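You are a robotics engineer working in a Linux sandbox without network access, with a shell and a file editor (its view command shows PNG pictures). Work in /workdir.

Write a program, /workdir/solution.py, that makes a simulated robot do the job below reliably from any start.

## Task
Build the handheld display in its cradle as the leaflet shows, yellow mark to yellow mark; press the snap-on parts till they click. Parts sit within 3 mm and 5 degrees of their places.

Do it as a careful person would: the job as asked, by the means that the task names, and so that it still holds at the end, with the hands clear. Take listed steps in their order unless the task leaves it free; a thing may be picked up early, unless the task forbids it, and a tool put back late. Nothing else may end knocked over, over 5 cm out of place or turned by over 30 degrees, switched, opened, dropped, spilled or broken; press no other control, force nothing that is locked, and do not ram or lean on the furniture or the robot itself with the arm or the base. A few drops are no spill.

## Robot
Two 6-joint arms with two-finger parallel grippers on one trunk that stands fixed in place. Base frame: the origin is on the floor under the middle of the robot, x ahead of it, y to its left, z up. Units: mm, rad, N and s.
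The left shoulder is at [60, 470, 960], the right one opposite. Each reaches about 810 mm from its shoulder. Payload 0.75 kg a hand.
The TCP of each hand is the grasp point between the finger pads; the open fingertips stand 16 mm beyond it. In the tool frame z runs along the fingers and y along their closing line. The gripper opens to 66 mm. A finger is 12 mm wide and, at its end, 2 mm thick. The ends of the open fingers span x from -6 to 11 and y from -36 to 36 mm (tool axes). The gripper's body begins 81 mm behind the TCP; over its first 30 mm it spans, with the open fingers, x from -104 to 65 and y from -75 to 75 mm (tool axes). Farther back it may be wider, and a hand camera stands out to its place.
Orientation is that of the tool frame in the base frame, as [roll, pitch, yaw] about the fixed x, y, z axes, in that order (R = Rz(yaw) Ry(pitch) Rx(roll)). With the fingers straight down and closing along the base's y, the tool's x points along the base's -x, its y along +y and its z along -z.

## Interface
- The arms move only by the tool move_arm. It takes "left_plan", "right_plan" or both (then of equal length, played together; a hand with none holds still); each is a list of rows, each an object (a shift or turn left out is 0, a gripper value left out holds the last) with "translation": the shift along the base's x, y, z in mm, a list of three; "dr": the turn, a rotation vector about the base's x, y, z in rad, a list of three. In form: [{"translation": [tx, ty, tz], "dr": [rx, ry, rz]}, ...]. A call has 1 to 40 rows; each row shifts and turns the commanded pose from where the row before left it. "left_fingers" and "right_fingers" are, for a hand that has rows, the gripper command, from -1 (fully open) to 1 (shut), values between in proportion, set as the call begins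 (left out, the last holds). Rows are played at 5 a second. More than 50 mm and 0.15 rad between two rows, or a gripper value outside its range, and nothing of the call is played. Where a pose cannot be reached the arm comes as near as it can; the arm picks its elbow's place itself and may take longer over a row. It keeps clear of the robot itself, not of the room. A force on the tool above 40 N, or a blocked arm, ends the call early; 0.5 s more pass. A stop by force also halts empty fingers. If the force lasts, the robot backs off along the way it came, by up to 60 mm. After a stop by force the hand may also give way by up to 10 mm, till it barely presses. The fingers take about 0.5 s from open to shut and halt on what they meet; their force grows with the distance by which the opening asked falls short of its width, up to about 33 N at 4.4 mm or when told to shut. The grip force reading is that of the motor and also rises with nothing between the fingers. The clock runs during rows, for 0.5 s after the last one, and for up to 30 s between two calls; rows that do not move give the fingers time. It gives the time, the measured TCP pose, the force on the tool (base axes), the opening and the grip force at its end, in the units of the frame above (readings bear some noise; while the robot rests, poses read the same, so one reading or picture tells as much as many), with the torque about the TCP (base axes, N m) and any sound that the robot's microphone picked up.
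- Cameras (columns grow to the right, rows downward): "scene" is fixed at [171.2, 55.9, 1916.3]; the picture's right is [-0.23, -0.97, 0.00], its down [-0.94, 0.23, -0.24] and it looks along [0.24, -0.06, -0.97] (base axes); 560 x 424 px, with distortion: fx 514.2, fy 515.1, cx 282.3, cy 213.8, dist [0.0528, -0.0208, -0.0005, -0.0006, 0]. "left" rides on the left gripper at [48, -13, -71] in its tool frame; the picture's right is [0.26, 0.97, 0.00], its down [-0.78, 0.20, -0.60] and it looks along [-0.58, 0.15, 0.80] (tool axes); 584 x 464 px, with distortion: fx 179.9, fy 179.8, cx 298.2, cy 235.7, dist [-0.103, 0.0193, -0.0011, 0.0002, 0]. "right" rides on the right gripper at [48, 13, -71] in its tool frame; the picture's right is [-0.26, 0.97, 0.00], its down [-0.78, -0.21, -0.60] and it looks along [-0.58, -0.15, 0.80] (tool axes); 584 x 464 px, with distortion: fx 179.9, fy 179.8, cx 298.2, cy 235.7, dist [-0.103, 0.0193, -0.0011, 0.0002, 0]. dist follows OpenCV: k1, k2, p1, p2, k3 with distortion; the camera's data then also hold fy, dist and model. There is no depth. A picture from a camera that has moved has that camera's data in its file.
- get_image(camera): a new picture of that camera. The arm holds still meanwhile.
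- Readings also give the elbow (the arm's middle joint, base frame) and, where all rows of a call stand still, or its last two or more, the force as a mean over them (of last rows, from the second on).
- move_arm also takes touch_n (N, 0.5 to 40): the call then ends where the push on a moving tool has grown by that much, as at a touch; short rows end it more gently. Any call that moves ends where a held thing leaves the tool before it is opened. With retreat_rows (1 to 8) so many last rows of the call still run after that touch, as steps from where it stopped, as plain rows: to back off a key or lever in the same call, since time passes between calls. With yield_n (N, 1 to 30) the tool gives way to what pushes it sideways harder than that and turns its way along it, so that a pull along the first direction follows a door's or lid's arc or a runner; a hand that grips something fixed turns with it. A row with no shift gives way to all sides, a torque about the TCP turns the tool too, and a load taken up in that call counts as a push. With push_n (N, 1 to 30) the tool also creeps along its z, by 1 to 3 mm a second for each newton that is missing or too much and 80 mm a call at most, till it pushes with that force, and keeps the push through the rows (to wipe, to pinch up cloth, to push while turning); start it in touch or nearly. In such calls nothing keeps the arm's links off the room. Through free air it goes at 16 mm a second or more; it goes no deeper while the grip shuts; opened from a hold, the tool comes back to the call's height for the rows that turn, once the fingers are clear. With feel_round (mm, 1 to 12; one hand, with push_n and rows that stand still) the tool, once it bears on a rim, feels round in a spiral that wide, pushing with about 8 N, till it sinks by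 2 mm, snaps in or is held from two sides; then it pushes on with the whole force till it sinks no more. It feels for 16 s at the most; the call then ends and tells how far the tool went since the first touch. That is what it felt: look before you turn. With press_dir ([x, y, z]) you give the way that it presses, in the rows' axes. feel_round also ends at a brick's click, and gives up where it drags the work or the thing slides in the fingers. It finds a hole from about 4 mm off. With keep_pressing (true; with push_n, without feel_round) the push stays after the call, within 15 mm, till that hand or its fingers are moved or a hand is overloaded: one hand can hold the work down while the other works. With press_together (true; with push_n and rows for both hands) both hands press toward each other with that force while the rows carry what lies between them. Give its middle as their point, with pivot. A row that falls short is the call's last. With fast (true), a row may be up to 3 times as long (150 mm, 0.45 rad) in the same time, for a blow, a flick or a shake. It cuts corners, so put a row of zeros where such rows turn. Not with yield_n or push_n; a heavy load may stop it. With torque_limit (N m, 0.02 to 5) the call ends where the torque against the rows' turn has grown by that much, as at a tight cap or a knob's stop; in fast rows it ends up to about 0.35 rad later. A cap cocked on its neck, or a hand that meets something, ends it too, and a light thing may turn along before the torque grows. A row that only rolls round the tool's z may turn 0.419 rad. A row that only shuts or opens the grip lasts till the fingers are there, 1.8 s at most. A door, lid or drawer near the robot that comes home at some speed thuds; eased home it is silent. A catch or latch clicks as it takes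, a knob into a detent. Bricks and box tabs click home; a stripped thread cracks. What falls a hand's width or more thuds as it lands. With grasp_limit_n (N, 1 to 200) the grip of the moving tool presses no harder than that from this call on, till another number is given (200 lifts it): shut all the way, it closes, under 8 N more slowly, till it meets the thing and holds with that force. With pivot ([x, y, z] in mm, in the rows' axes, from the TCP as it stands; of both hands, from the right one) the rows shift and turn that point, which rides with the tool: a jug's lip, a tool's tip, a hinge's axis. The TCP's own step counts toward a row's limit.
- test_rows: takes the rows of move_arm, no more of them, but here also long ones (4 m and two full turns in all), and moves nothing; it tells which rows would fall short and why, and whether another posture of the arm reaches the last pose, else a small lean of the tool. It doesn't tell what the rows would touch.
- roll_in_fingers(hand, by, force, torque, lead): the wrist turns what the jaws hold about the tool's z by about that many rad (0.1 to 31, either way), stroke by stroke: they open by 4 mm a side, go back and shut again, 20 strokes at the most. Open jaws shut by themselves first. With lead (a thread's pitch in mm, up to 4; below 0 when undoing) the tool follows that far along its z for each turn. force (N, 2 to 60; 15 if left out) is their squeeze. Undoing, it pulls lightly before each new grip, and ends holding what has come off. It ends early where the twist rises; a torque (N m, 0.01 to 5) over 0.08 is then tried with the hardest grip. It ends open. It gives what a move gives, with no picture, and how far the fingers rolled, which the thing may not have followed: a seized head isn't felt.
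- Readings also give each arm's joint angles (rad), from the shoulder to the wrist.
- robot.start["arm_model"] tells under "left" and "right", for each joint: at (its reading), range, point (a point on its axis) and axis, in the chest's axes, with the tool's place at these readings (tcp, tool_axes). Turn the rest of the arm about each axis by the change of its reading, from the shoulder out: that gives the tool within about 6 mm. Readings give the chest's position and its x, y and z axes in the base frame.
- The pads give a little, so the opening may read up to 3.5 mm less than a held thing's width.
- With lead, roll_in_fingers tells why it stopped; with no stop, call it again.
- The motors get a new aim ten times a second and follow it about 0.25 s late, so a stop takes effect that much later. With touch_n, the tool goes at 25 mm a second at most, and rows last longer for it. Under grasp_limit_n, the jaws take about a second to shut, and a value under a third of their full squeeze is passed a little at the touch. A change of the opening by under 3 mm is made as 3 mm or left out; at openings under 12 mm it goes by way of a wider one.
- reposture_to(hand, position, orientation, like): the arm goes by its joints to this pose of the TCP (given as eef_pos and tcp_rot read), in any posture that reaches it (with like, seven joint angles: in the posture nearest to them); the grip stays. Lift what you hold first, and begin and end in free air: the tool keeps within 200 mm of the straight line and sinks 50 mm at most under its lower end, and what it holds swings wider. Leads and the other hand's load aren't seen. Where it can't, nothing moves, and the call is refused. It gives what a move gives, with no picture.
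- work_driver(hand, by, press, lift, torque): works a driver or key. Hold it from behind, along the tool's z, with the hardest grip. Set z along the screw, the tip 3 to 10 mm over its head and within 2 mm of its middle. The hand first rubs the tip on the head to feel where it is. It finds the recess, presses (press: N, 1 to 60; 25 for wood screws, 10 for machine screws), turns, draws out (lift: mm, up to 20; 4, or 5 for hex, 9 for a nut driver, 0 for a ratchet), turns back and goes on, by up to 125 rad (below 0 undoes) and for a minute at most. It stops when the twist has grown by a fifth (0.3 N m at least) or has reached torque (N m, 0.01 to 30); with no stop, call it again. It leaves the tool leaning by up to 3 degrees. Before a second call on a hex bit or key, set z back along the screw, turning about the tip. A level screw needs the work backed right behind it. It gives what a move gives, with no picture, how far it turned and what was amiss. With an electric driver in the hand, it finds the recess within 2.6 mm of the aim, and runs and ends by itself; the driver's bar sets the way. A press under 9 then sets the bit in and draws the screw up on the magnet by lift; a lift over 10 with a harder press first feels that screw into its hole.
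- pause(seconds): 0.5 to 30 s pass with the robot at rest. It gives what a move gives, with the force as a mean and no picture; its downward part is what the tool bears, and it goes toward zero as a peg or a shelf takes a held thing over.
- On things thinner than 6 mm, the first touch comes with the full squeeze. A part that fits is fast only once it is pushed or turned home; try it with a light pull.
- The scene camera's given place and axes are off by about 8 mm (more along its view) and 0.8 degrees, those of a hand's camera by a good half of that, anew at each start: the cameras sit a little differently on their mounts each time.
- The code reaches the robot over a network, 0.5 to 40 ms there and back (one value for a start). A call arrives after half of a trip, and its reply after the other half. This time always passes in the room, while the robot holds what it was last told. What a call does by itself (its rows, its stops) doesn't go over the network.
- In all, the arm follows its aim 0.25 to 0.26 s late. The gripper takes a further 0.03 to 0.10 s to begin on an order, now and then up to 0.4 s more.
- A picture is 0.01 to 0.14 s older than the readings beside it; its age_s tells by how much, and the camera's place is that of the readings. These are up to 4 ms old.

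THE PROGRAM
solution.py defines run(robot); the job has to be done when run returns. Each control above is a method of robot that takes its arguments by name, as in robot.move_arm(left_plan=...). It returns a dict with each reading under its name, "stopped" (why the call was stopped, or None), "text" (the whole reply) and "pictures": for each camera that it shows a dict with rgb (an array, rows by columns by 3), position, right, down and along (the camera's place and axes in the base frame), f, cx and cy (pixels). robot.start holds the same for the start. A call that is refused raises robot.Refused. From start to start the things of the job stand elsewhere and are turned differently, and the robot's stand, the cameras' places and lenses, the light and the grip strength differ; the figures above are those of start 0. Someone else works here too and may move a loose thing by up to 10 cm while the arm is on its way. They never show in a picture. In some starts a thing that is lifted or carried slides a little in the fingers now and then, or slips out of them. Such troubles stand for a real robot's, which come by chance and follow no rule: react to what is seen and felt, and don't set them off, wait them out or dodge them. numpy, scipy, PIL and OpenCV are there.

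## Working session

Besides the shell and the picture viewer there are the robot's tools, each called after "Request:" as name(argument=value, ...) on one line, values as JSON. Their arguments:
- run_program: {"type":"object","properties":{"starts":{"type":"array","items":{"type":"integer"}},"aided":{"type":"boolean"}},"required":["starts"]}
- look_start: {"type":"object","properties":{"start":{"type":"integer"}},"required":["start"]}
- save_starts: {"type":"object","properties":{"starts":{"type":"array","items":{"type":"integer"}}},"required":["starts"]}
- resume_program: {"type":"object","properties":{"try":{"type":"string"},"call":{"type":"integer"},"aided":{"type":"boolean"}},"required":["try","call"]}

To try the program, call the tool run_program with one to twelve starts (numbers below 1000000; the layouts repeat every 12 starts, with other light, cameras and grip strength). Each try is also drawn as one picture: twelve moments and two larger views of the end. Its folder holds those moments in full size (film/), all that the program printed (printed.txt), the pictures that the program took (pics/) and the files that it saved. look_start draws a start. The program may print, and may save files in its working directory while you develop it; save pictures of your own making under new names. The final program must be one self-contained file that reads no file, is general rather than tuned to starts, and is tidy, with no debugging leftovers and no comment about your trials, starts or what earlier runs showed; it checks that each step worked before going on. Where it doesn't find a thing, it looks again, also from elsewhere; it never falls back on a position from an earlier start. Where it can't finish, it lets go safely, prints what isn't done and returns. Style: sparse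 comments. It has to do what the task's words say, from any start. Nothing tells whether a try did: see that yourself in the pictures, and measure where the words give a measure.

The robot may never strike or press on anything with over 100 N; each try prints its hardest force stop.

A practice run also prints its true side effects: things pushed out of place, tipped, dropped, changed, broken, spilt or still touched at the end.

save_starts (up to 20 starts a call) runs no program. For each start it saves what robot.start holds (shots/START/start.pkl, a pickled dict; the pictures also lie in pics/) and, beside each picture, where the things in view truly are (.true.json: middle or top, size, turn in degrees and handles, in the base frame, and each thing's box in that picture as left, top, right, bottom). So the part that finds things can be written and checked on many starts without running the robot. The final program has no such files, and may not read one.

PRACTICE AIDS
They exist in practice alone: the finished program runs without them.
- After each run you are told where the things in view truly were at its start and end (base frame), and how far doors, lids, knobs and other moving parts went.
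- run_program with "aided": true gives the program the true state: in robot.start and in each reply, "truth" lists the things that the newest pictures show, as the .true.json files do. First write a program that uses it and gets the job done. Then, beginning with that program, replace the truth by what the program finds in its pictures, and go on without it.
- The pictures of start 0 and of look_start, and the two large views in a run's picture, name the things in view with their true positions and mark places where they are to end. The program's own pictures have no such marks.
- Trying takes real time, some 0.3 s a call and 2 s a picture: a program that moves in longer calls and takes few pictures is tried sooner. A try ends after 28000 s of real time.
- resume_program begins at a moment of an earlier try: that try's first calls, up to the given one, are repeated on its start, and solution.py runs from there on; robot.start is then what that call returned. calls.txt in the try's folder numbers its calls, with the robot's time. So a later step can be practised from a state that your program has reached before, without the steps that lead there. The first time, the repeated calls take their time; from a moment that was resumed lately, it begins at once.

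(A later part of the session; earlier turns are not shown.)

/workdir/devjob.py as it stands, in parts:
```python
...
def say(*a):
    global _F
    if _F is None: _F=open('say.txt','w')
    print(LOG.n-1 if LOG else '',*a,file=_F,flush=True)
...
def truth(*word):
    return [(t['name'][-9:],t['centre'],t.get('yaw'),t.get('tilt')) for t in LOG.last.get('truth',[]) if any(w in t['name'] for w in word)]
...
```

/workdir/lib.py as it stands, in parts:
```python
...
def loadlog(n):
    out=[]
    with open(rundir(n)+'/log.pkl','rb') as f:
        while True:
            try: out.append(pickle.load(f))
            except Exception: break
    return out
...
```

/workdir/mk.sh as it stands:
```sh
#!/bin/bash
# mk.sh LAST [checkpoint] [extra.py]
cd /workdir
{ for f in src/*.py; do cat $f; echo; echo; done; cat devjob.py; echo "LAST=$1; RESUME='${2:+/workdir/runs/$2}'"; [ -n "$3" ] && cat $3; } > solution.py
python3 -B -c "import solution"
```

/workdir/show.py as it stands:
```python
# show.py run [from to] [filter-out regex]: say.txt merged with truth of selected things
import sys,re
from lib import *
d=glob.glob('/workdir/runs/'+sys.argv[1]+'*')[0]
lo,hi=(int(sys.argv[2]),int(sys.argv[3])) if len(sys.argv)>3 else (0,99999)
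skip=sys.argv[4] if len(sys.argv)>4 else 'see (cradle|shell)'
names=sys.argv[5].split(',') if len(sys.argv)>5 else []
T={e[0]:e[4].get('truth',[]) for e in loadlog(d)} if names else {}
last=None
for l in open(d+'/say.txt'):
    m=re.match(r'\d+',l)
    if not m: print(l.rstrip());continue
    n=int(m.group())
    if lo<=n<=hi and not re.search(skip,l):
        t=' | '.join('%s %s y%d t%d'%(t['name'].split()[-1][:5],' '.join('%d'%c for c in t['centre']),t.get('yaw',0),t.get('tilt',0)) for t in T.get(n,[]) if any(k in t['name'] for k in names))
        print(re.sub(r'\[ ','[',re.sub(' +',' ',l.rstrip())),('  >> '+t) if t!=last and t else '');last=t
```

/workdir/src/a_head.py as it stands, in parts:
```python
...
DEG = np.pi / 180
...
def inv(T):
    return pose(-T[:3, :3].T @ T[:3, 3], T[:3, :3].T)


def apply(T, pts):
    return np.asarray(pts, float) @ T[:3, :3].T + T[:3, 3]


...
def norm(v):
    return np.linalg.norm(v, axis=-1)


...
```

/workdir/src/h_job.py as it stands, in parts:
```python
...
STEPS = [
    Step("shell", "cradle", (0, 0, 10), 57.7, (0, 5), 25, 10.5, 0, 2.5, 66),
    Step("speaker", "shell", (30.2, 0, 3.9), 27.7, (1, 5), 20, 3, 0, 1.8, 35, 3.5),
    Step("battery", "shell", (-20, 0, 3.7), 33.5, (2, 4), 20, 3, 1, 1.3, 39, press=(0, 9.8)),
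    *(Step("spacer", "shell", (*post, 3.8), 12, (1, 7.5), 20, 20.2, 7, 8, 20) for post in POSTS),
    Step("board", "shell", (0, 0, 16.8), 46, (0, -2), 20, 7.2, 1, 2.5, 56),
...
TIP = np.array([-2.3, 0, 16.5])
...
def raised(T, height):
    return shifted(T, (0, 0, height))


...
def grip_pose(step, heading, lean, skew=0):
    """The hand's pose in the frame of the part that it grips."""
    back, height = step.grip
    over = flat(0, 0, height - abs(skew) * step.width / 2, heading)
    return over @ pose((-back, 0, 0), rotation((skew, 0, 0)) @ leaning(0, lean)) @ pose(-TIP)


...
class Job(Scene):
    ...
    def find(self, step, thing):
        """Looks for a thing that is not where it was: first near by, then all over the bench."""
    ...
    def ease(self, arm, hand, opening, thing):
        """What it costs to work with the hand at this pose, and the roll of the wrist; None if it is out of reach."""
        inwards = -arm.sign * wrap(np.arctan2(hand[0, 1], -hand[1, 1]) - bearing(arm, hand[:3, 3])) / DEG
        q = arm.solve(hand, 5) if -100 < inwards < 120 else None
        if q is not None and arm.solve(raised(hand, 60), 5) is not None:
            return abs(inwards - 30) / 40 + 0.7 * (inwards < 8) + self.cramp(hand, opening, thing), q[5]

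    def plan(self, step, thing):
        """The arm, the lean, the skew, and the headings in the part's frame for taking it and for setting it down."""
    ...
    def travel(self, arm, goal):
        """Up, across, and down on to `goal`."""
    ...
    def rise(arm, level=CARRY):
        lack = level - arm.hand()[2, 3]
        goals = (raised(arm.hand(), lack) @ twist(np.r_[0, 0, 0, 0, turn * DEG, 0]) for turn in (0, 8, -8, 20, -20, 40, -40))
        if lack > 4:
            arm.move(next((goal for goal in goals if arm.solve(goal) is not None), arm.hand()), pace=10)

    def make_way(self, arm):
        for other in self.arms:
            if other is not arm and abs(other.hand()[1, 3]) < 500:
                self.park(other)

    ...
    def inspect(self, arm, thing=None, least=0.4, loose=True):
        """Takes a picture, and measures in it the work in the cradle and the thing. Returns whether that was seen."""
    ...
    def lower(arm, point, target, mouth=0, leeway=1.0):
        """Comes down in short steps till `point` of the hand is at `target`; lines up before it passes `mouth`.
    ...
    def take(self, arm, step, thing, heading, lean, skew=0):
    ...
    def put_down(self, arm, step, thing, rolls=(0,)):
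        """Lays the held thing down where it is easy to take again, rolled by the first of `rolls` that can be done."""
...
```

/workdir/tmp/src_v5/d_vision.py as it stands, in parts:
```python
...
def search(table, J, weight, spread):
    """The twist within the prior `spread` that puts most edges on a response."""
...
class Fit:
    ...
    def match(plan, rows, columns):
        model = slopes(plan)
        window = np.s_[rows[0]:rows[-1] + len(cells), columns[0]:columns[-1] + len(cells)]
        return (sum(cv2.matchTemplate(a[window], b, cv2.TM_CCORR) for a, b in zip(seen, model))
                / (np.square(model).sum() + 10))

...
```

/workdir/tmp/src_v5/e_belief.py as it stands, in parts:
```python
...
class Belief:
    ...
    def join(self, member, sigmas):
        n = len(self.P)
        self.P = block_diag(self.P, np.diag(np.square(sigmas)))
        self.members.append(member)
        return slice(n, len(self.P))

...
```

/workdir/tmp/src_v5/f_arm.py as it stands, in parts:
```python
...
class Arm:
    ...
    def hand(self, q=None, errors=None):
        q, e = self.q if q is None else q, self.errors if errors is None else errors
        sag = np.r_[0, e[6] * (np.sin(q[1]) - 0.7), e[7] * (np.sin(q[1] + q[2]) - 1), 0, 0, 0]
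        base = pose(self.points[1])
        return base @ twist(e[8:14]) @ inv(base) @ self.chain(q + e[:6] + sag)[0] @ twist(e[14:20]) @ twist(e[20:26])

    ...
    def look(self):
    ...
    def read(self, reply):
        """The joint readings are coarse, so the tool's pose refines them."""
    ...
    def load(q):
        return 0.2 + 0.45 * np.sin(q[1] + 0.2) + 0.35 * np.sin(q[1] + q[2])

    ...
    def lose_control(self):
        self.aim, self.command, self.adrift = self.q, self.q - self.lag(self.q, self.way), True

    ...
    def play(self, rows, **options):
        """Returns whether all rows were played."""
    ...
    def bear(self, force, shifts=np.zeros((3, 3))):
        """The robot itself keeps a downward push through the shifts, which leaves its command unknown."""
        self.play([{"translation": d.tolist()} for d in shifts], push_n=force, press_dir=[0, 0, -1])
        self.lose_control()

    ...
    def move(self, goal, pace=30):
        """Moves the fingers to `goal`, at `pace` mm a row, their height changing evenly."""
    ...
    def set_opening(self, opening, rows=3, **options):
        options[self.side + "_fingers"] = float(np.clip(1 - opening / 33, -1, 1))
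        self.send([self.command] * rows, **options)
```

View /workdir/tmp/a.png

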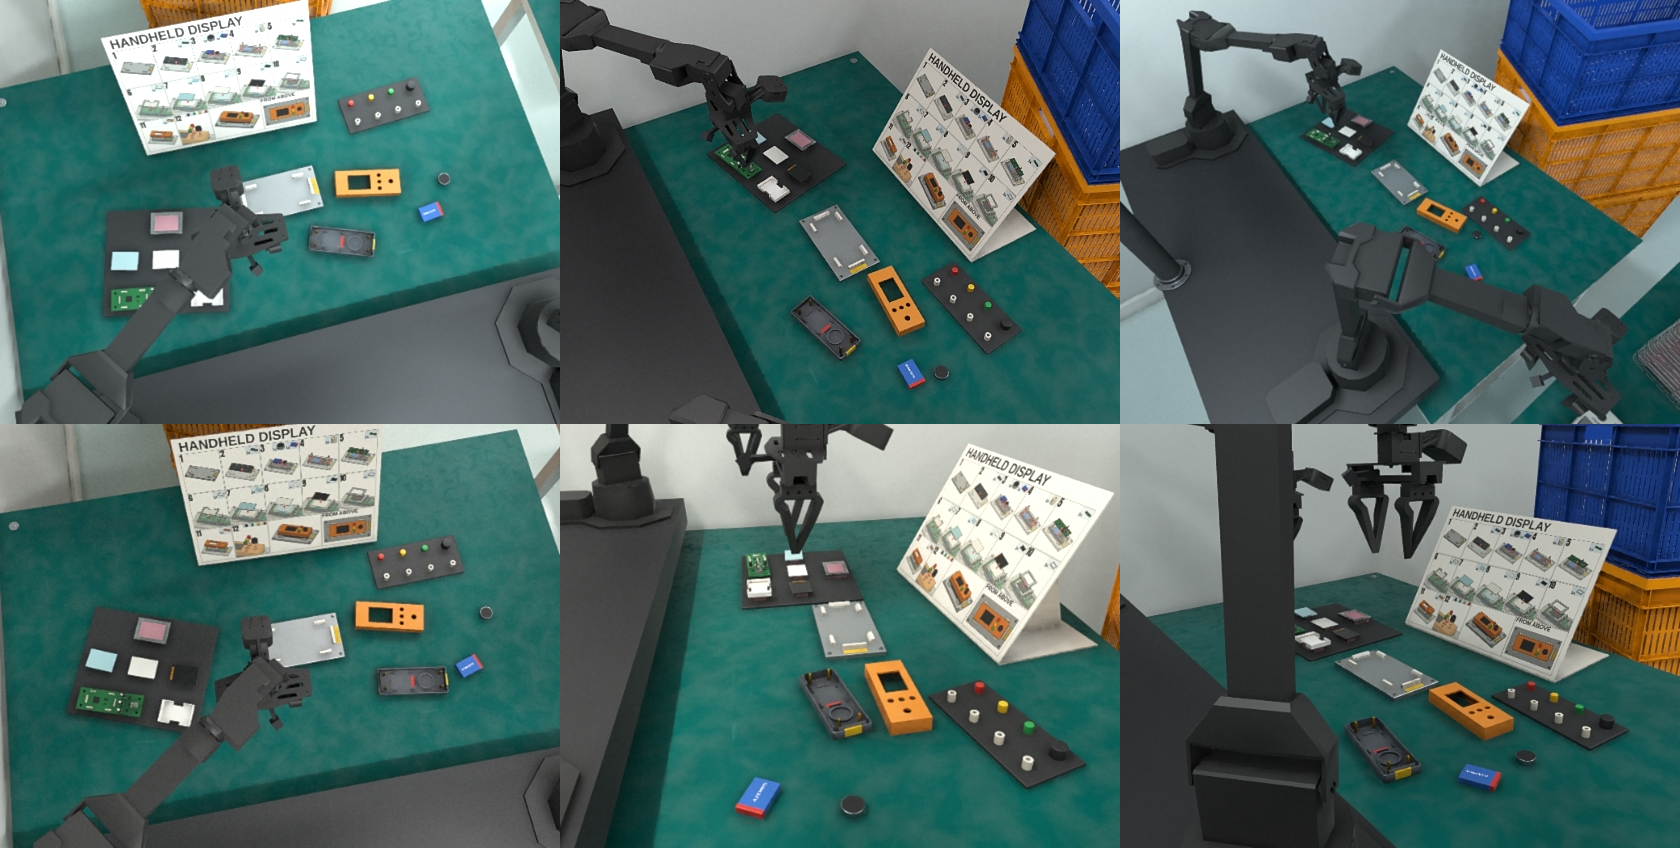

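```bash
cd /workdir && export PYTHONDONTWRITEBYTECODE=1; python3 show.py 034_start146 594 665 'see (cradle|shell|board|frame)|nudge' diffuser,guide; python3 show.py 034_start146 693 872 'see (cradle|shell|board|frame)|nudge|slide' diffuser,guide,screen | cut -c1-220
```

```text
596 gripped 39.6 6.1 [-1.2 0.3 5.3]   >> guide 498 12 776 y-91 t0 | diffu 493 321 757 y-73 t0
601 see diffuser OK 0.94 n62 s2 [0.7 -0. -0.5 4.4 2.7 -5.3]   >> guide 498 12 776 y-91 t0 | diffu 379 -17 821 y-91 t5
604 see diffuser OK 0.84 n51 s5 [0.1 -0.4 -0.2 -5. 4. 0.4]   >> guide 498 12 776 y-91 t0 | diffu 499 12 814 y-90 t5
606 see diffuser NO 0.49 n61 s0 [0. 0. -0. 2.2 0.1 0.6]   >> guide 498 12 776 y-91 t0 | diffu 498 12 794 y-90 t5
606 hover [-1.5 -0.9 16.4 -85.1 63. 4. ] 
615 slide [-0.9 -0.8 0.1] F [-9.8 7.9 6.9]   >> guide 499 11 776 y-91 t1 | diffu 499 12 781 y-91 t5
616 slide [0.2 0.9 -0.1] F [-12.4 9.4 6.2]   >> guide 501 10 777 y-91 t5 | diffu 500 11 781 y-91 t5
616 down [0.3 1.2 3.2 -80.2 56.9 -3. ] 
626 touch [0.6 1.7 5.2]   >> guide 497 9 779 y-88 t10 | diffu 502 9 780 y-91 t10
627 height -1 4.969069442857609 [6.6 -1.9 7.4] 
628 rubbed [8.8 8.5 4.4] [-9.5 8.6 6. ]   >> guide 497 8 779 y-89 t10 | diffu 502 8 780 y-91 t10
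635 touch [0.9 0.5 5.3]   >> guide 496 8 779 y-89 t10 | diffu 501 8 780 y-90 t10
636 height -1 5.0120104026452825 [-9.6 7.8 6.6] 
637 rubbed [8.6 11.1 3.7] [-12.3 9.8 5.5]   >> guide 497 8 779 y-89 t10 | diffu 502 8 780 y-90 t10
645 touch [1.1 0.9 5.1]   >> guide 496 8 779 y-89 t10 | diffu 501 8 780 y-90 t10
646 height -1 5.097646255097356 [3.2 -2. 6.4] 
647 rubbed [6.5 9.6 4. ] [-10.2 7.4 5.2]   >> guide 497 8 779 y-89 t10 | diffu 502 8 780 y-91 t10
652 see diffuser OK 0.81 n18 s1 [-0. -0.4 -0. -0. -0.1 -7.9]   >> guide 497 9 779 y-89 t10 | diffu 501 9 781 y-91 t10
652 left True [-0. -0.4 -0. -0. -0. -6.8] 
652 TROUBLE the diffuser does not sit right 
652 diffuser left [30. 0. 0. 0.] 
655 see diffuser OK 0.73 n18 s2 [-0. -0.4 0.6 -0.3 -0. -3.6] 
657 see diffuser OK 0.58 n56 s4 [0.2 -0.4 0.6 -1.4 0.3 11.2] 
662 gripped 40.0 5.8 [-4. 5.4 4.2]   >> guide 500 9 776 y-90 t0 | diffu 500 9 778 y-91 t0
665 STOP stopped in row 7 (left hand): the held thing left the tool; the commanded pose is now the measured one   >> guide 396 -15 741 y-91 t0 | diffu 397 -16 743 y-93 t0
665 TROUBLE the part slipped from the fingers 
693 gripped 40.0 3.5 [-3.9 4.6 2.8]   >> guide 397 -17 742 y-91 t0 | diffu 397 -17 744 y-93 t0 | scree 520 233 758 y-70 t0
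697 see diffuser OK 0.94 n63 s14 [1.3 -0.1 -0.9 -24.4 -56.8 -4.6]   >> guide 378 -16 819 y-90 t7 | diffu 378 -17 821 y-91 t7 | scree 520 233 758 y-70 t0
700 see diffuser OK 0.66 n65 s5 [0.3 -0.4 0. -4.3 4.5 0.2]   >> guide 499 12 811 y-89 t6 | diffu 499 11 813 y-90 t6 | scree 520 233 758 y-70 t0
702 see diffuser NO 0.44 n64 s0 [0.1 -0.1 -0.1 -0.4 -0.5 0. ]   >> guide 499 12 793 y-89 t6 | diffu 500 11 795 y-90 t6 | scree 520 233 758 y-70 t0
702 hover [-2.3 -1.5 17. -82.8 53.4 -0.1] 
710 down [0.3 1.1 2.6 -90.1 55.9 -1.3]   >> guide 502 9 780 y-90 t5 | diffu 502 8 782 y-91 t6 | scree 520 233 758 y-70 t0
723 touch [1.2 1.1 0. ]   >> guide 501 9 776 y-90 t0 | diffu 502 9 778 y-91 t0 | scree 520 233 758 y-70 t0
724 height -1 0.05042047500476521 [-8.8 7. 7.1]   >> guide 501 9 776 y-90 t0 | diffu 502 8 778 y-91 t0 | scree 520 233 758 y-70 t0
738 touch [1.1 0.3 0.2] 
739 height 1 0.09938724637621021 [-11.2 8.5 6.1] 
744 see diffuser OK 0.94 n18 s2 [0. 0.6 -0.1 0.1 -0. -0.6] 
744 left True [-0. 0.3 -0. 0. -0. -0.1] 
744 CHECKPOINT 11 
744 screen left [30. 0. 0. 0.] 
748 see screen OK 0.85 n146 s1 [1.2 -0.1 -0.8 -0.1 1.4 -3.2] 
751 see screen OK 0.86 n130 s1 [0.1 -0.2 -0.6 -0.4 0.3 1.7] 
759 gripped 39.6 5.3 [-5. 1.1 2.5] 
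764 see screen OK 0.84 n115 s1 [0.3 -0.1 -0.2 2.8 -2.9 -6.2]   >> guide 501 9 776 y-90 t0 | diffu 502 8 778 y-91 t0 | scree 380 -19 829 y-91 t5
767 see screen OK 0.82 n115 s0 [0.1 -0.1 -0.3 0.6 -0.4 1.2]   >> guide 501 9 776 y-90 t0 | diffu 502 8 778 y-91 t0 | scree 499 10 815 y-90 t6
769 see screen OK 0.77 n114 s1 [0.1 -0. 0.1 2.1 -3.4 -0.2]   >> guide 501 9 776 y-90 t0 | diffu 502 8 778 y-91 t0 | scree 499 11 793 y-90 t6
769 hover [-2.2 -2.4 13.4 -76.6 52.6 4.1] 
774 down [-1.4 -1.6 8.2 -75. 50. 6. ]   >> guide 501 9 776 y-90 t1 | diffu 502 8 778 y-91 t1 | scree 500 10 788 y-90 t6
779 see screen OK 0.84 n115 s0 [0. -0.1 -0.2 -1.5 0.7 -1.1]   >> guide 501 9 776 y-90 t0 | diffu 502 8 778 y-91 t0 | scree 380 -19 831 y-91 t5
782 see screen OK 0.82 n115 s0 [0. -0.1 -0.3 -0.5 1.1 1.1]   >> guide 501 9 776 y-90 t0 | diffu 502 8 778 y-91 t0 | scree 499 10 815 y-91 t5
784 see screen OK 0.82 n114 s1 [-0.1 -0.1 -0.2 -1.4 -2.3 0.2]   >> guide 501 9 776 y-90 t0 | diffu 502 8 778 y-91 t0 | scree 498 11 793 y-91 t6
784 hover [-2.7 -3.4 12.6 -79. 59.3 -3.7] 
788 down [-1.1 -0.6 7.8 -76.3 54.5 -1.9]   >> guide 501 9 776 y-90 t1 | diffu 502 8 778 y-91 t2 | scree 501 9 788 y-91 t6
793 see screen OK 0.85 n115 s0 [0.1 -0. 0.1 2.2 3.5 -1.5]   >> guide 501 9 776 y-90 t0 | diffu 502 8 778 y-91 t0 | scree 380 -20 831 y-91 t5
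796 see screen OK 0.81 n115 s0 [0. -0. -0.2 -1.3 1.7 1.1]   >> guide 501 9 776 y-90 t0 | diffu 502 8 778 y-91 t0 | scree 500 10 815 y-91 t6
798 see screen OK 0.86 n114 s1 [-0.1 -0. 0.1 0.4 -4.6 0.1]   >> guide 501 9 776 y-90 t0 | diffu 502 8 778 y-91 t0 | scree 500 10 797 y-91 t6
798 hover [-1.4 -1.6 17. -76.7 51.6 -1.6] 
804 down [-0.4 -1.3 7.9 -76.7 47.9 -0.7]   >> guide 501 9 776 y-90 t1 | diffu 502 8 778 y-91 t1 | scree 500 9 788 y-91 t6
809 see screen OK 0.84 n115 s0 [0. -0. 0.1 0.7 2.9 -0.9]   >> guide 501 9 776 y-90 t0 | diffu 502 8 778 y-91 t0 | scree 379 -19 830 y-91 t6
812 see screen OK 0.82 n115 s0 [0. -0. -0.2 -0.6 -0.4 1.5]   >> guide 501 9 776 y-90 t0 | diffu 502 8 778 y-91 t0 | scree 499 10 816 y-91 t5
814 see screen OK 0.86 n114 s1 [0. -0. 0.2 3.4 -2.9 -0.3]   >> guide 501 9 776 y-90 t0 | diffu 502 8 778 y-91 t0 | scree 499 10 796 y-91 t6
814 hover [-1.8 -2.2 15.6 -71.8 51.2 -1.1] 
820 down [-1.8 -1.3 7.7 -70.1 47.2 -3.5]   >> guide 501 9 776 y-90 t1 | diffu 502 8 778 y-91 t1 | scree 500 10 788 y-91 t5
825 see screen OK 0.83 n115 s0 [0. -0. 0. 0.9 4.5 -1.6]   >> guide 501 9 776 y-90 t0 | diffu 501 9 778 y-90 t0 | scree 381 -17 830 y-91 t5
828 see screen OK 0.81 n115 s0 [0. -0. -0.3 0.2 -0.3 1.4]   >> guide 501 9 776 y-90 t0 | diffu 501 9 778 y-90 t0 | scree 500 10 815 y-90 t6
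830 see screen OK 0.86 n112 s1 [-0. -0.1 0.1 0.9 -3.4 -0.6]   >> guide 501 9 776 y-90 t0 | diffu 501 9 778 y-90 t0 | scree 500 10 798 y-90 t5
830 hover [-1.8 -1.7 17.7 -68.1 47. 1.7] 
836 down [-1.1 -2.2 8. -72.3 43. -3.2]   >> guide 501 9 776 y-90 t1 | diffu 502 8 778 y-91 t1 | scree 499 10 788 y-91 t5
841 see screen OK 0.83 n115 s0 [0. 0. 0.1 1.3 4.9 0.1]   >> guide 501 9 776 y-90 t0 | diffu 502 8 778 y-91 t0 | scree 380 -19 830 y-91 t6
844 see screen OK 0.81 n115 s0 [0. 0. -0.2 -0.4 -1.5 0.9]   >> guide 501 9 776 y-90 t0 | diffu 502 8 778 y-91 t0 | scree 500 10 815 y-91 t5
846 see screen OK 0.86 n114 s0 [-0. -0. 0.1 0.8 -3. -0.3]   >> guide 501 9 776 y-90 t0 | diffu 502 8 778 y-91 t0 | scree 500 10 796 y-91 t5
846 hover [-1.9 -1.6 16.2 -68.7 46.5 0.5] 
854 down [-0.3 0.8 7.2 -77.8 44.8 -0.8]   >> guide 501 9 776 y-90 t2 | diffu 502 8 779 y-91 t4 | scree 502 9 788 y-91 t6
859 see screen OK 0.83 n115 s0 [0. -0. 0. 2.3 5.2 -0.6]   >> guide 501 9 776 y-90 t0 | diffu 501 9 778 y-91 t0 | scree 379 -20 829 y-91 t6
862 see screen OK 0.80 n114 s0 [0. -0.1 -0.3 -0.5 0.8 0.6]   >> guide 501 9 776 y-90 t0 | diffu 501 9 778 y-91 t0 | scree 500 11 815 y-91 t6
864 see screen OK 0.86 n114 s2 [0.1 0. 0.4 4.4 -2.6 -0.6]   >> guide 501 9 776 y-90 t0 | diffu 501 9 778 y-91 t0 | scree 499 10 794 y-91 t6
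864 hover [-1.8 -2.2 13.8 -75.1 50.6 -3.5] 
870 down [-2.7 -0.9 8. -73.9 49. -3.3]   >> guide 501 9 776 y-90 t1 | diffu 502 8 778 y-91 t1 | scree 501 11 788 y-91 t6
871 TROUBLE the screen does not go in   >> guide 501 9 776 y-90 t0 | diffu 501 9 778 y-91 t0 | scree 500 11 820 y-91 t6
871 put down [516.8 245.6 765.5] [0.2 -0.5 -0.9] 
```

```bash
cd /workdir && export PYTHONDONTWRITEBYTECODE=1; python3 show.py 034_start146 748 760 'see (cradle|shell|board|frame)' ; cat > t48.py <<'E'
import re,glob,numpy as np,collections
tot=collections.Counter()
for d in sorted(glob.glob('runs/02[4-9]*')+glob.glob('runs/03[0-9]*')):
    try: s=open(d+'/say.txt').read().split('\n')
    except: continue
    kind=None;held=False;ev=[]
    for l in s:
        m=re.match(r'(\d+) ([a-z ]+) (left|right) \[',l)
        if m and m.group(2).strip(): kind=m.group(2);held=False
        if 'gripped' in l: held=True;k=0;tot[kind]+=1
        if re.search(r' down \[|TROUBLE|put down',l): 
            if 'slipped' in l or 'not in the fingers' in l: ev.append('%s:%s DROP'%(l.split()[0],kind))
            held=False
        m=re.match(r'(\d+) +see %s (OK|NO) (\S+) n(\d+) s(\d+) \[(.*)\]'%kind,l)
        if m and held:
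            v=np.array(m.group(6).split(),float);k+=1
            if np.linalg.norm(v[:3])>1.6 and int(m.group(5))>10 or abs(v[4])>50: ev.append('%s:%s#%d %s %s'%(m.group(1),kind,k,m.group(2),np.r_[v[[0,2]].round(1),v[4].round()]))
    print(d[5:],' | '.join(ev[:9]))
print(tot)
E
python3 t48.py | cut -c1-420
```

```text
748 see screen OK 0.85 n146 s1 [1.2 -0.1 -0.8 -0.1 1.4 -3.2] 
751 see screen OK 0.86 n130 s1 [0.1 -0.2 -0.6 -0.4 0.3 1.7] 
751 nudge [0.8 0.2 14.8] F [-4.8 1.6 3.2] 
752 nudge [0.9 0. 11.1] F [1.7 -0.1 3.8] 
753 nudge [-0.2 -0.1 9.3] F [-0.6 1.5 3.1] 
754 nudge [-0.7 -0.6 6.4] F [-1.4 1.1 3.5] 
755 nudge [1.1 -0.8 3.3] F [-7.9 1.8 2.5] 
756 nudge [-0.6 0.2 1.4] F [1.5 -0.6 2.5] 
757 nudge [0.2 0.2 1.6] F [1.7 0.6 2.8] 
758 nudge [-1.7 0.9 -5.4] F [-6.5 2.2 4.6] 
759 gripped 39.6 5.3 [-5. 1.1 2.5] 
024_start112 232:spacer#3 NO [ 4.5  0.5 53. ] | 454:light guide#3 OK [ 0.9  1.9 29. ] | 577:bezel#3 NO [  0.5   1.9 -54. ]
024_start113 533:diffuser#4 OK [ -1.    2.1 -12. ] | 572:screen#4 NO [  0.3   2.3 -65. ]
024_start114 104:speaker#1 OK [-0.1  2.6 -6. ] | 476:diffuser#1 OK [-0.1 -2.7  0. ] | 560:bezel#2 OK [ 0.4  1.  72. ] | 867:green cap DROP
024_start115 78:shell DROP
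025_start113 
026_start116 
026_start117 
026_start118 
026_start119 
027_start120 103:speaker#1 NO [-0.4  4.2 -6. ]
027_start121 217:spacer#3 NO [ 4.5 -0.2 63. ] | 484:light guide#3 OK [ 0.6  0.9 62. ] | 638:bezel DROP
027_start122 105:speaker#1 OK [-0.2  4.2 35. ] | 662:bezel#3 NO [  0.7   2.4 -81. ]
027_start123 110:speaker#1 OK [ -0.9   2.4 -22. ] | 318:spacer#3 NO [-0.9 -0.6 74. ] | 366:spacer#2 NO [-0.8 -0.3 63. ] | 602:light guide#3 OK [ 0.4  0.6 66. ] | 652:diffuser#2 OK [ 0.4  0.4 58. ] | 726:diffuser DROP | 751:diffuser DROP | 776:diffuser DROP | 802:diffuser DROP
027_start124 693:bezel#2 NO [ 0.3  0.9 80. ] | 893:red cap DROP
027_start125 450:frame#2 OK [-0.7 -1.4 71. ] | 512:light guide#3 OK [ 0.6  0.6 72. ] | 652:diffuser DROP | 679:diffuser DROP | 705:diffuser DROP | 732:diffuser DROP | 758:diffuser DROP | 783:diffuser DROP
027_start126 123:speaker#1 OK [-0.3  3.  15. ] | 274:battery#2 OK [-0.3 -0.2 51. ]
027_start127 183:battery#1 OK [-0.7 -4.3 61. ] | 263:spacer#3 NO [-0.7  0.7 50. ] | 524:light guide#1 OK [ 0.3 -4.3 15. ] | 1078:knob#1 NO [ 4.1 -1.3 56. ] | 1082:knob#2 NO [ 4.6 -0.9 71. ] | 1146:knob#1 NO [ 5.2 -2.3 72. ] | 1221:knob#1 NO [ 3.7  0.9 52. ]
029_start128 131:speaker#1 NO [-0.8  3.3 -5. ] | 241:speaker#1 OK [  0.3   4.1 -24. ] | 463:speaker#1 NO [ -0.5   3.8 -20. ] | 466:speaker#2 OK [ -0.1   2.2 -29. ] | 675:speaker#1 OK [ -1.    3.8 -20. ]
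029_start129 124:speaker#1 NO [ -0.1   5.2 -18. ] | 228:speaker#1 OK [  0.    5.3 -21. ] | 331:speaker#1 OK [  0.4   4.8 -23. ] | 334:speaker#2 NO [  1.    0.1 -81. ] | 336:speaker#3 OK [  0.8  -0.5 -51. ]
029_start130 
029_start131 269:speaker#1 NO [  0.7   4.  -22. ] | 653:speaker#1 NO [ 0.1  1.9 12. ] | 656:speaker#2 OK [0.2 2.  3. ]
029_start132 118:speaker#1 OK [ -0.3   5.4 -22. ] | 220:speaker#1 NO [ -0.2   5.  -13. ] | 558:speaker#1 NO [  0.2   4.4 -23. ]
029_start133 
029_start134 139:speaker DROP
029_start135 63:shell DROP | 150:speaker#1 NO [-0.6  4.8  2. ] | 258:speaker#1 OK [-0.4  5.3 -5. ]
031_start128 114:speaker#3 OK [  0.6  -2.7 -31. ] | 562:light guide#3 NO [ 0.8  1.  70. ]
031_start129 240:spacer#2 NO [ -4.4   1.5 -95. ] | 337:spacer#3 NO [-0.7  0.1 62. ] | 540:light guide#3 NO [ 1.   2.4 59. ] | 609:diffuser#3 OK [   0.     4.9 -141. ] | 790:bezel#2 NO [ 0.4  1.3 84. ] | 901:red cap#1 OK [  0.7  -1.3 -54. ]
032_start128 
032_start129 
033_start128 1135:diffuser DROP
033_start129 
034_start136 
034_start140 
034_start142 804:bezel#2 OK [-0.5 -2.   2. ] | 1120:green cap DROP
034_start143 99:shell#1 OK [-2.3  2.4  2. ] | 901:red cap#1 OK [  0.3  -2.  -20. ]
034_start144 179:battery#1 OK [  0.   -4.1 -38. ] | 611:diffuser DROP | 652:diffuser DROP | 679:diffuser DROP | 730:diffuser DROP | 756:diffuser DROP | 783:diffuser DROP | 809:diffuser DROP
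034_start145 567:diffuser DROP | 594:diffuser DROP | 626:diffuser DROP | 664:diffuser DROP | 729:diffuser DROP
034_start146 440:frame DROP | 665:diffuser DROP | 697:diffuser#1 OK [  1.3  -0.9 -57. ]
034_start147 346:spacer DROP | 455:spacer DROP | 482:spacer DROP
Counter({'spacer': 87, 'speaker': 66, 'diffuser': 42, 'shell': 32, None: 27, 'battery': 23, 'board': 19, 'frame': 19, 'light guide': 18, 'screen': 16, 'red cap': 16, 'bezel': 15, 'green cap': 13, 'knob': 13, 'cover': 12, 'yellow cap': 10})
```

```bash
cd /workdir && cat > exp18.py <<'E'
SWEEP=3
def main(job,first):
    step=STEPS[10];thing=[t for t in job.things if t.kind=='diffuser'][0]
    arm,lean,skew,a,b=job.plan(step,thing)
    job.take(arm,step,thing,a,lean,skew);thing.home=None
    job.put_down(arm,step,thing)
    variants=[(0,6,4,0),(0,15,4,0),(0,15,2,0),(0,6,8,0),(15,15,4,0),(30,15,4,0),(30,15,8,0),(0,10,4,1),(0,10,4,-1),(-8,10,4,0),(0,25,8,0),(0,10,1,0)]
    for lean,push,sq,skew in variants:
        try:
            job.find(step,thing)
            held=step._replace(grip=(1,0))
            ways=[(h,arm) for arm in job.arms for h in (0,np.pi) if job.ease(arm,thing.T@grip_pose(held,h,lean*DEG,skew*DEG),54,thing)]
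            if not ways: say('RESULT unreachable',lean,push,sq,skew);continue
            h,arm=ways[0];grip=grip_pose(held,h,lean*DEG,skew*DEG)
            job.make_way(arm);job.travel(arm,raised(thing.T@grip,30));arm.set_opening(47);job.inspect(arm,thing)
            arm.move(raised(thing.T@grip,12),pace=8)
            job.lower(arm,TIP,apply(thing.T@grip,TIP)-(0,0,5),6)
            arm.bear(push);z=apply(arm.hand(),TIP)[2]
            say('pressed',z,apply(inv(thing.T)@arm.hand(),TIP),(inv(thing.T)@arm.hand())[2,1]*40,arm.force)
            arm.play([{}]*12,push_n=push,press_dir=[0,0,-1],grasp_limit_n=sq,**{arm.side+'_fingers':1.0})
            say('closed',arm.opening,arm.reply[arm.side+'_grip_force'],arm.force,apply(arm.hand(),TIP)[2],truth('diffuser'))
            for k in range(6):
                arm.play([{'translation':[0,0,1.0]}]*6)
                say('   up',apply(arm.hand(),TIP)[2],arm.opening,arm.reply[arm.side+'_grip_force'],arm.force)
            arm.look();say('RESULT',lean,push,sq,skew,arm.opening,truth('diffuser'))
            arm.lose_control()
            if arm.opening>38:
                job.lower(arm,TIP,apply(arm.hand(),TIP)*(1,1,0)+(0,0,741));arm.set_opening(54)
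        except Trouble as e: say('RESULT',lean,push,sq,skew,'trouble',e,truth('diffuser'))
        arm.lose_control();arm.set_opening(60);job.rise(arm)
E
./mk.sh 18 034_start144/cp_10.pkl exp18.py; head -c 300 runs/034_start144/calls.txt; python3 -c "
import pickle;print(pickle.load(open('runs/034_start144/cp_10.pkl','rb')))"; grep -n "^ *59[01]" runs/034_start144/calls.txt | cut -c1-150
```

```text
1 2.0 s reposture_to
2 4.4 s reposture_to
3 4.4 s get_image
4 10.7 s move_arm
5 10.7 s get_image
6 15.1 s move_arm
7 15.1 s get_image
8 20.0 s move_arm
9 20.1 s get_image
10 28.8 s move_arm
11 35.7 s move_arm
12 35.8 s get_image
13 44.4 s move_arm
14 49.8 s move_arm
15 49.8 s get_image
16 52.0 s mov590
590:590 869.7 s get_image
591:591 873.8 s move_arm
```

Request:
resume_program(try="034_start144", call=590, aided=true)

```text
start 144: the program ran to its end; ended at 1663 s after 382 calls; force stops 2, the hardest at 40 N; side effects: none; picture: runs/035_start144/film.png
truly, at the start (base frame, mm): back shell middle [356.0, -126.0, 752.0], turned -111.0 degrees; round speaker middle [441.0, -402.0, 745.0], turned -122.0 degrees; white spacer middle [631.0, -244.0, 752.0], turned -87.0 degrees; white spacer middle [634.0, -296.0, 752.0], turned -87.0 degrees; white spacer middle [636.0, -348.0, 752.0], turned -87.0 degrees; white spacer middle [639.0, -400.0, 752.0], turned -87.0 degrees; circuit board middle [342.0, 342.0, 771.0], turned -100.0 degrees; light guide middle [434.0, 365.0, 758.0], turned -105.0 degrees; diffuser middle [414.0, 275.0, 757.0], turned -102.0 degrees; black screen middle [395.0, 185.0, 758.0], turned -99.0 degrees; battery middle [372.0, -347.0, 745.0], turned -84.0 degrees; backlight frame middle [311.0, 200.0, 763.0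], turned -102.0 degrees; steel bezel middle [497.0, 257.0, 756.0], turned -102.0 degrees; front cover middle [475.0, -222.0, 751.0], turned -102.0 degrees; red key cap middle [681.0, -241.0, 752.0], turned -87.0 degrees; yellow key cap middle [684.0, -293.0, 752.0], turned -87.0 degrees
truly, at the end (base frame, mm): back shell middle [500.0, -11.0, 762.0], turned -90.0 degrees; white spacer middle [485.0, -71.0, 760.0], turned -38.0 degrees; circuit board middle [501.0, -11.0, 781.0], turned -90.0 degrees; light guide middle [501.0, 9.0, 776.0], turned -90.0 degrees; diffuser middle [387.0, -8.0, 740.0], turned -89.0 degrees; black screen middle [395.0, 185.0, 758.0], turned -99.0 degrees; battery middle [500.0, 9.0, 759.0], turned -90.0 degrees; backlight frame middle [501.0, 9.0, 775.0], turned -90.0 degrees; front cover middle [475.0, -222.0, 751.0], turned -102.0 degrees; red key cap middle [682.0, -241.0, 752.0], turned -87.0 degrees; yellow key cap middle [684.0, -293.0, 752.0], turned -87.0 degrees; green key cap middle [687.0, -345.0, 752.0], turned -87.0 degrees; black wheel cap middle [690.0, -397.0, 754.0], turned -87.0 degrees; panel holder middle [414.0, 275.0, 748.0], turned -102.0 degrees; tare key middle [409.0, -852.0, 791.0], slid to -0.0 (shut 0.0, open 2.0); display leaflet middle [765.0, 57.0, 873.0], turned -92.0 degrees
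truly, parts that move: tare key slides from 0 (shut) to 2 (open) mm: -0 at the start, -0 to -0 on the way, -0 at the end
```

```bash
cd /workdir && grep -E "pressed|closed|  up|RESULT|STOP" runs/035_start144/say.txt | cut -c1-190 | sed -E 's/([0-9]\.[0-9]{2})[0-9]+/\1/g'
```

```text
637 pressed 740.51 [ 1.5 -0.1  1. ] -0.03 [-0.5  4.  10.2]
638 closed 39.6 4.2 [-2.8  5.3  7.4] 740.55 [('diffuser', [380.0, -10.0, 740.0], -90.0, 0)]
639    up 740.73 39.6 3.6 [-2.5  4.4  4.2]
640    up 740.51 40.0 3.7 [ 4.5 -6.8  2. ]
641    up 740.89 40.0 4.3 [ 0.1  0.6 -0.1]
642   STOP stopped in row 6 (left hand): the force on the tool passed its limit at 40 N (the readings are from after the 
642    up 747.00 32.8 0.0 [ 4.4 -6.4  1.4]
643    up 749.58 0.0 0.0 [-2.6  4.5  0.1]
644    up 749.86 0.0 0.1 [-2.3  4.2 -1.2]
645 RESULT 0 6 4 0 0.0 [('diffuser', [377.0, -10.0, 740.0], -90.0, 0)]
669 pressed 740.45 [ 1.5 -0.7  1. ] 0.11 [-7.7 15.1 18.5]
670 closed 47.9 3.7 [-9.5 16.9 17.3] 740.47 [('diffuser', [377.0, -10.0, 740.0], -90.0, 0)]
671    up 740.38 44.3 4.4 [-2.   4.3 13. ]
672    up 740.55 43.9 2.9 [ 4.4 -4.9  7.3]
673    up 740.69 39.6 4.1 [ 3.4 -4.2  1. ]
674    up 740.76 40.0 4.2 [ 3.6 -4.7 -0.9]
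675   STOP stopped in row 4 (left hand): the held thing left the tool; the commanded pose is now the measured one
675 RESULT 0 15 4 0 trouble the part slipped from the fingers [('diffuser', [376.0, -10.0, 740.0], -90.0, 0)]
698 pressed 740.43 [ 1.2 -0.3  0.8] -0.19 [-12.6  19.4  18.5]
699 closed 49.0 3.9 [-11.   16.8  17.2] 740.33 [('diffuser', [376.0, -10.0, 740.0], -90.0, 0)]
700    up 740.34 48.6 2.5 [-8.2 12.3 10.5]
701    up 740.28 48.2 1.6 [-3.4  3.9  6. ]
702    up 740.34 39.6 4.6 [ 3.4 -7.3  0.8]
703    up 740.48 40.0 4.0 [ 3.2 -4.6 -1. ]
704   STOP stopped in row 5 (left hand): the held thing left the tool; the commanded pose is now the measured one
704 RESULT 0 15 2 0 trouble the part slipped from the fingers [('diffuser', [375.0, -10.0, 740.0], -90.0, 0)]
729 pressed 740.74 [ 0.6 -0.5  1.5] -0.22 [ 0.6 -0.5  8.9]
730   STOP stopped in row 1 (left hand): the held thing left the tool; the commanded pose is now the measured one
730 RESULT 0 6 8 0 trouble the part slipped from the fingers [('diffuser', [375.0, -10.0, 743.0], -90.0, 6)]
756 pressed 740.90 [1.  0.8 1.2] 0.01 [-12.2  19.   18.8]
757 closed 46.8 2.7 [-7.8 14.4 16.4] 740.89 [('diffuser', [375.0, -10.0, 740.0], -90.0, 0)]
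758    up 740.80 46.8 2.7 [-2.5  6.8 11.8]
759    up 740.97 39.2 12.8 [ 1.1 -1.3  6.4]
760    up 740.82 40.0 5.3 [ 0.4 -0.6  3.2]
761   STOP stopped in row 5 (left hand): the held thing left the tool; the commanded pose is now the measured one
761 RESULT 15 15 4 0 trouble the part slipped from the fingers [('diffuser', [372.0, -10.0, 740.0], -90.0, 0)]
791 pressed 741.45 [-0.8 -2.3  1.5] -0.56 [-0.3  9.9 19.2]
792 closed 41.4 2.4 [-7.3 10.3 15. ] 741.26 [('diffuser', [372.0, -10.0, 740.0], -90.0, 0)]
793    up 741.56 38.2 2.8 [ 3.9 -4.3  4.9]
794    up 742.31 23.0 0.1 [-0.1 -1.5  3.9]
795    up 742.29 0.0 0.9 [ 5.9 -5.9 -1.3]
796    up 741.91 0.0 0.3 [ 3.8 -3.7 -3.1]
797    up 742.56 0.0 0.0 [ 5.5 -6.4 -6.2]
798    up 748.07 0.0 0.0 [ 5.4 -5.4 -6.5]
799 RESULT 30 15 4 0 0.0 [('diffuser', [371.0, -9.0, 740.0], -90.0, 0)]
827 pressed 741.19 [-0.8 -5.2  1.1] -0.29 [-9.5 16.5 18.8]
828 closed 32.8 4.3 [-5.8  5.2 18. ] 742.00 [('diffuser', [377.0, -9.0, 740.0], -89.0, 0)]
829    up 742.18 18.0 3.7 [-5.3  0.8 12.1]
830   STOP stopped in row 5 (left hand): the held thing left the tool; the commanded pose is now the measured one
830 RESULT 30 15 8 0 trouble the part slipped from the fingers [('diffuser', [377.0, -9.0, 740.0], -89.0, 0)]
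857 pressed 740.95 [ 1.1 -0.4  1.6] -0.74 [-1.3  2.1 12.7]
858 closed 41.4 2.4 [-5.5  8.1 12.2] 740.66 [('diffuser', [376.0, -9.0, 740.0], -89.0, 0)]
859    up 740.95 32.0 1.1 [-7.1  9.4  2.4]
860    up 740.98 24.1 2.5 [ 2.7 -6.7  2.3]
861    up 741.61 0.0 25.5 [-0.5 -0.1 -1. ]
862    up 742.08 0.0 25.6 [ 0.9 -1.3 -1.6]
863    up 742.87 0.0 25.4 [-0.9 -0.7 -4.2]
864    up 745.75 0.0 26.0 [ 2.5 -3.3 -4.4]
865 RESULT 0 10 4 1 0.0 [('diffuser', [387.0, -9.0, 740.0], -89.0, 0)]
890 pressed 740.60 [ 0.5 -0.6  1.3] 0.50 [-11.5  18.2  13.1]
891 closed 0.0 0.1 [ 3.9 -6.1 12.3] 741.17 [('diffuser', [391.0, -9.0, 740.0], -89.0, 0)]
892    up 741.27 0.0 0.2 [ 0.8 -1.7  5.6]
893    up 741.30 0.0 0.2 [ 1.  -1.   3.2]
894    up 741.43 0.0 0.0 [ 6.1 -8.1  0.7]
895    up 741.46 0.0 0.0 [ 4.8 -6.7 -2.3]
896    up 741.48 0.0 0.0 [ 6.  -7.4 -2.8]
897    up 742.55 0.0 0.1 [ 4.8 -7.7 -3.9]
898 RESULT 0 10 4 -1 0.0 [('diffuser', [390.0, -9.0, 740.0], -89.0, 0)]
911 RESULT unreachable -8 10 4 0
933 pressed 740.33 [-0.1 -1.6  1. ] -0.01 [-11.7  17.6  24.2]
934 closed 47.2 5.8 [-12.9  18.5  24.8] 740.33 [('diffuser', [390.0, -9.0, 740.0], -89.0, 0)]
935    up 740.33 47.2 4.4 [-5.2  6.9 20.5]
936    up 740.43 45.4 5.2 [-6.5  9.5 14. ]
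937    up 740.53 39.6 8.0 [-1.2  1.1  6.5]
938    up 740.50 39.6 8.5 [ 2.4 -3.3  4. ]
939    up 740.63 39.6 8.6 [ 3.3 -3.3  0.4]
940   STOP stopped in row 6 (left hand): the force on the tool passed its limit at 40 N (the readings are from after the 
940    up 749.49 32.0 0.0 [-8.8 13.3  1.4]
941 RESULT 0 25 8 0 32.0 [('diffuser', [392.0, -9.0, 740.0], -89.0, 0)]
965 pressed 740.38 [1.5 0.8 0.8] -0.04 [ 1.9 -2.5 13. ]
966 closed 46.4 1.4 [-0.2  1.2 13.1] 740.39 [('diffuser', [392.0, -9.0, 740.0], -89.0, 0)]
967    up 740.38 46.1 0.8 [ 3.  -4.4  7.3]
968    up 740.37 39.6 5.4 [-3.9  6.1  1.2]
969   STOP stopped in row 2 (left hand): the held thing left the tool; the commanded pose is now the measured one
969 RESULT 0 10 1 0 trouble the part slipped from the fingers [('diffuser', [388.0, -8.0, 740.0], -89.0, 0)]
```

```bash
cd /workdir && export PYTHONDONTWRITEBYTECODE=1; cat > t49.py <<'E'
import sys
from lib import *
d=glob.glob('runs/'+sys.argv[1]+'*')[0];lo,hi=map(int,sys.argv[2:4]);h=sys.argv[4];key=sys.argv[5]
for i,name,tag,a,r in loadlog(d):
  if lo<=i<=hi:
    pl=a.get(h+'_plan',[])
    print(i,name,len(pl),{k:v for k,v in a.items() if 'plan' not in k and k not in('position','like','orientation')},r.get(h+'_eef_pos'),r.get(h+'_gripper_width'),r.get(h+'_grip_force'),r.get(h+'_contact_force'),[l for l in r['text'].split('\n') if l.startswith('heard')],[(t['centre'],t.get('yaw'),t.get('tilt')) for t in r.get('truth',[]) if key in t['name']])
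E
python3 t49.py 035 718 734 left diffuser;python3 t49.py 035 640 643 left diffuser; python3 -c "
from lib import *
for e in loadlog(35):
    if e[0] in(642,730): print(e[4]['text'])
print([t for t in e[4]['truth'] if 'diff' in t['name']])"
```

```text
718 move_arm 0 {} [377.0, 525.7, 931.8] 60.5 0.1 [2.1, 0.5, -1.8] [] [([375.0, -10.0, 740.0], -90.0, 0)]
719 move_arm 28 {} [375.8, -8.1, 836.4] 60.5 0.0 [-7.1, 11.0, 0.8] [] [([375.0, -10.0, 740.0], -90.0, 0)]
720 move_arm 10 {} [376.6, -9.5, 787.0] 60.5 0.2 [0.5, -2.8, 1.9] [] [([375.0, -10.0, 740.0], -90.0, 0)]
721 move_arm 3 {'left_fingers': -0.4242424242424243} [376.4, -8.6, 784.7] 47.5 0.0 [0.4, -1.1, 1.4] [] [([375.0, -10.0, 740.0], -90.0, 0)]
722 get_image 0 {'camera': 'left'} None None None None [] [([375.0, -10.0, 740.0], -90.0, 0)]
723 move_arm 5 {} [376.7, -8.3, 767.6] 47.5 0.0 [-6.4, 11.6, 2.5] [] [([375.0, -10.0, 740.0], -90.0, 0)]
724 move_arm 1 {} [376.5, -9.6, 766.1] 47.5 0.1 [-3.8, 6.6, 1.8] [] [([375.0, -10.0, 740.0], -90.0, 0)]
725 move_arm 1 {} [376.3, -9.0, 762.8] 47.5 0.1 [2.7, -4.3, 1.5] [] [([375.0, -10.0, 740.0], -90.0, 0)]
726 move_arm 1 {} [376.2, -9.0, 757.4] 47.5 0.0 [-4.2, 7.2, 2.4] [] [([375.0, -10.0, 740.0], -90.0, 0)]
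727 move_arm 1 {} [376.3, -9.1, 757.1] 47.5 1.1 [-7.8, 14.5, 5.0] [] [([375.0, -10.0, 740.0], -90.0, 0)]
728 move_arm 1 {} [376.4, -9.1, 757.1] 47.5 0.6 [1.2, -1.8, 6.9] [] [([375.0, -10.0, 740.0], -90.0, 0)]
729 move_arm 3 {'push_n': 6, 'press_dir': [0, 0, -1]} [376.4, -9.1, 757.1] 47.5 0.7 [0.6, -0.5, 8.9] [] [([375.0, -10.0, 740.0], -90.0, 0)]
730 move_arm 12 {'push_n': 6, 'press_dir': [0, 0, -1], 'grasp_limit_n': 8, 'left_fingers': 1.0} [374.8, -11.3, 757.6] 36.4 6.5 [2.6, -3.9, 4.2] [] [([375.0, -10.0, 743.0], -90.0, 6)]
731 move_arm 3 {'left_fingers': -0.8181818181818181} [374.9, -11.4, 758.0] 60.1 0.1 [-3.8, 5.5, -0.1] [] [([375.0, -10.0, 740.0], -90.0, 0)]
732 move_arm 13 {} [378.4, -12.4, 841.8] 60.1 0.1 [-0.5, 1.4, -3.5] [] [([375.0, -10.0, 740.0], -90.0, 0)]
733 reposture_to 0 {'hand': 'left'} [378.4, -11.4, 839.2] 60.1 0.0 [7.9, -12.2, -0.5] [] [([375.0, -10.0, 740.0], -90.0, 0)]
734 move_arm 27 {} [377.9, 524.0, 929.9] 60.1 0.1 [8.3, 1.3, -0.3] [] [([375.0, -10.0, 740.0], -90.0, 0)]
640 move_arm 6 {} [380.4, -8.6, 756.9] 40.0 3.7 [4.5, -6.8, 2.0] [] [([379.0, -10.0, 740.0], -90.0, 0)]
641 move_arm 6 {} [379.0, -6.0, 757.3] 40.0 4.3 [0.1, 0.6, -0.1] [] [([377.0, -10.0, 740.0], -90.0, 0)]
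642 move_arm 6 {} [379.5, -6.4, 763.4] 32.8 0.0 [4.4, -6.4, 1.4] [] [([377.0, -10.0, 740.0], -90.0, 0)]
643 move_arm 6 {} [378.8, -4.6, 766.0] 0.0 0.0 [-2.6, 4.5, 0.1] [] [([377.0, -10.0, 740.0], -90.0, 0)]
clock: 967.1
left_eef_pos: [379.5, -6.4, 763.4]
left_tcp_rot: [-3.131, 0.035, -1.564]
left_contact_force: [4.4, -6.4, 1.4]
left_ft_torque: [0.13, 0.15, 0.02]
left_gripper_width: 32.8
left_grip_force: 0.0
left_joint angles: [0.99, 1.07, 0.0, 0.803, -0.028, 1.293, 2.574]
left_elbow: [219.9, 226.1, 1051.9]
right_eef_pos: [383.3, -522.4, 930.4]
right_tcp_rot: [3.14, 0.03, 1.571]
right_contact_force: [2.2, -0.6, 1.5]
right_ft_torque: [-0.04, 0.17, -0.03]
right_gripper_width: 65.9
right_grip_force: 0.1
right_joint angles: [-0.143, -0.012, 0.0, 2.033, -0.031, 1.114, 1.44]
right_elbow: [115.1, -478.0, 1261.2]
left joints allow a turn about the tool's z of: [5.585, -0.349]
chest position: [0.1, 0.1, 960.1]
chest axes: [[1.0, 0.0, 0.0], [0.0, 1.0, 0.0], [0.0, 0.0, 1.0]]
stops so far: 1, the hardest at 40 N
stopped in row 6 (left hand): the force on the tool passed its limit at 40 N (the readings are from after the stop); the commanded pose is now the measured one
clock: 1159.1
left_eef_pos: [374.8, -11.3, 757.6]
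left_tcp_rot: [-3.122, 0.019, -1.574]
left_contact_force: [2.6, -3.9, 4.2]
left_ft_torque: [0.12, -0.13, 0.03]
left_gripper_width: 36.4
left_grip_force: 6.5
left_joint angles: [1.002, 1.068, 0.0, 0.824, -0.028, 1.255, 2.576]
left_elbow: [217.1, 224.1, 1052.0]
right_eef_pos: [379.9, -522.2, 926.9]
right_tcp_rot: [-3.124, 0.031, 1.568]
right_contact_force: [2.3, 0.0, 1.6]
right_ft_torque: [-0.02, 0.22, 0.01]
right_gripper_width: 65.9
right_grip_force: 0.0
right_joint angles: [-0.141, -0.005, 0.0, 2.039, -0.035, 1.122, 1.447]
right_elbow: [117.9, -478.0, 1260.0]
left joints allow a turn about the tool's z of: [5.585, -0.349]
chest position: [-0.0, 0.1, 960.1]
chest axes: [[1.0, 0.0, 0.0001], [0.0, 1.0, -0.0001], [-0.0001, 0.0001, 1.0]]
stops so far: 1, the hardest at 40 N
stopped in row 1 (left hand): the held thing left the tool; the commanded pose is now the measured one
[{'name': 'diffuser', 'centre': [387.0, -8.0, 740.0], 'size': [58.0, 40.0, 1.0], 'yaw': -89.0, 'tilt': 0, 'foot_top_z': [740.0, 741.0]}]
```

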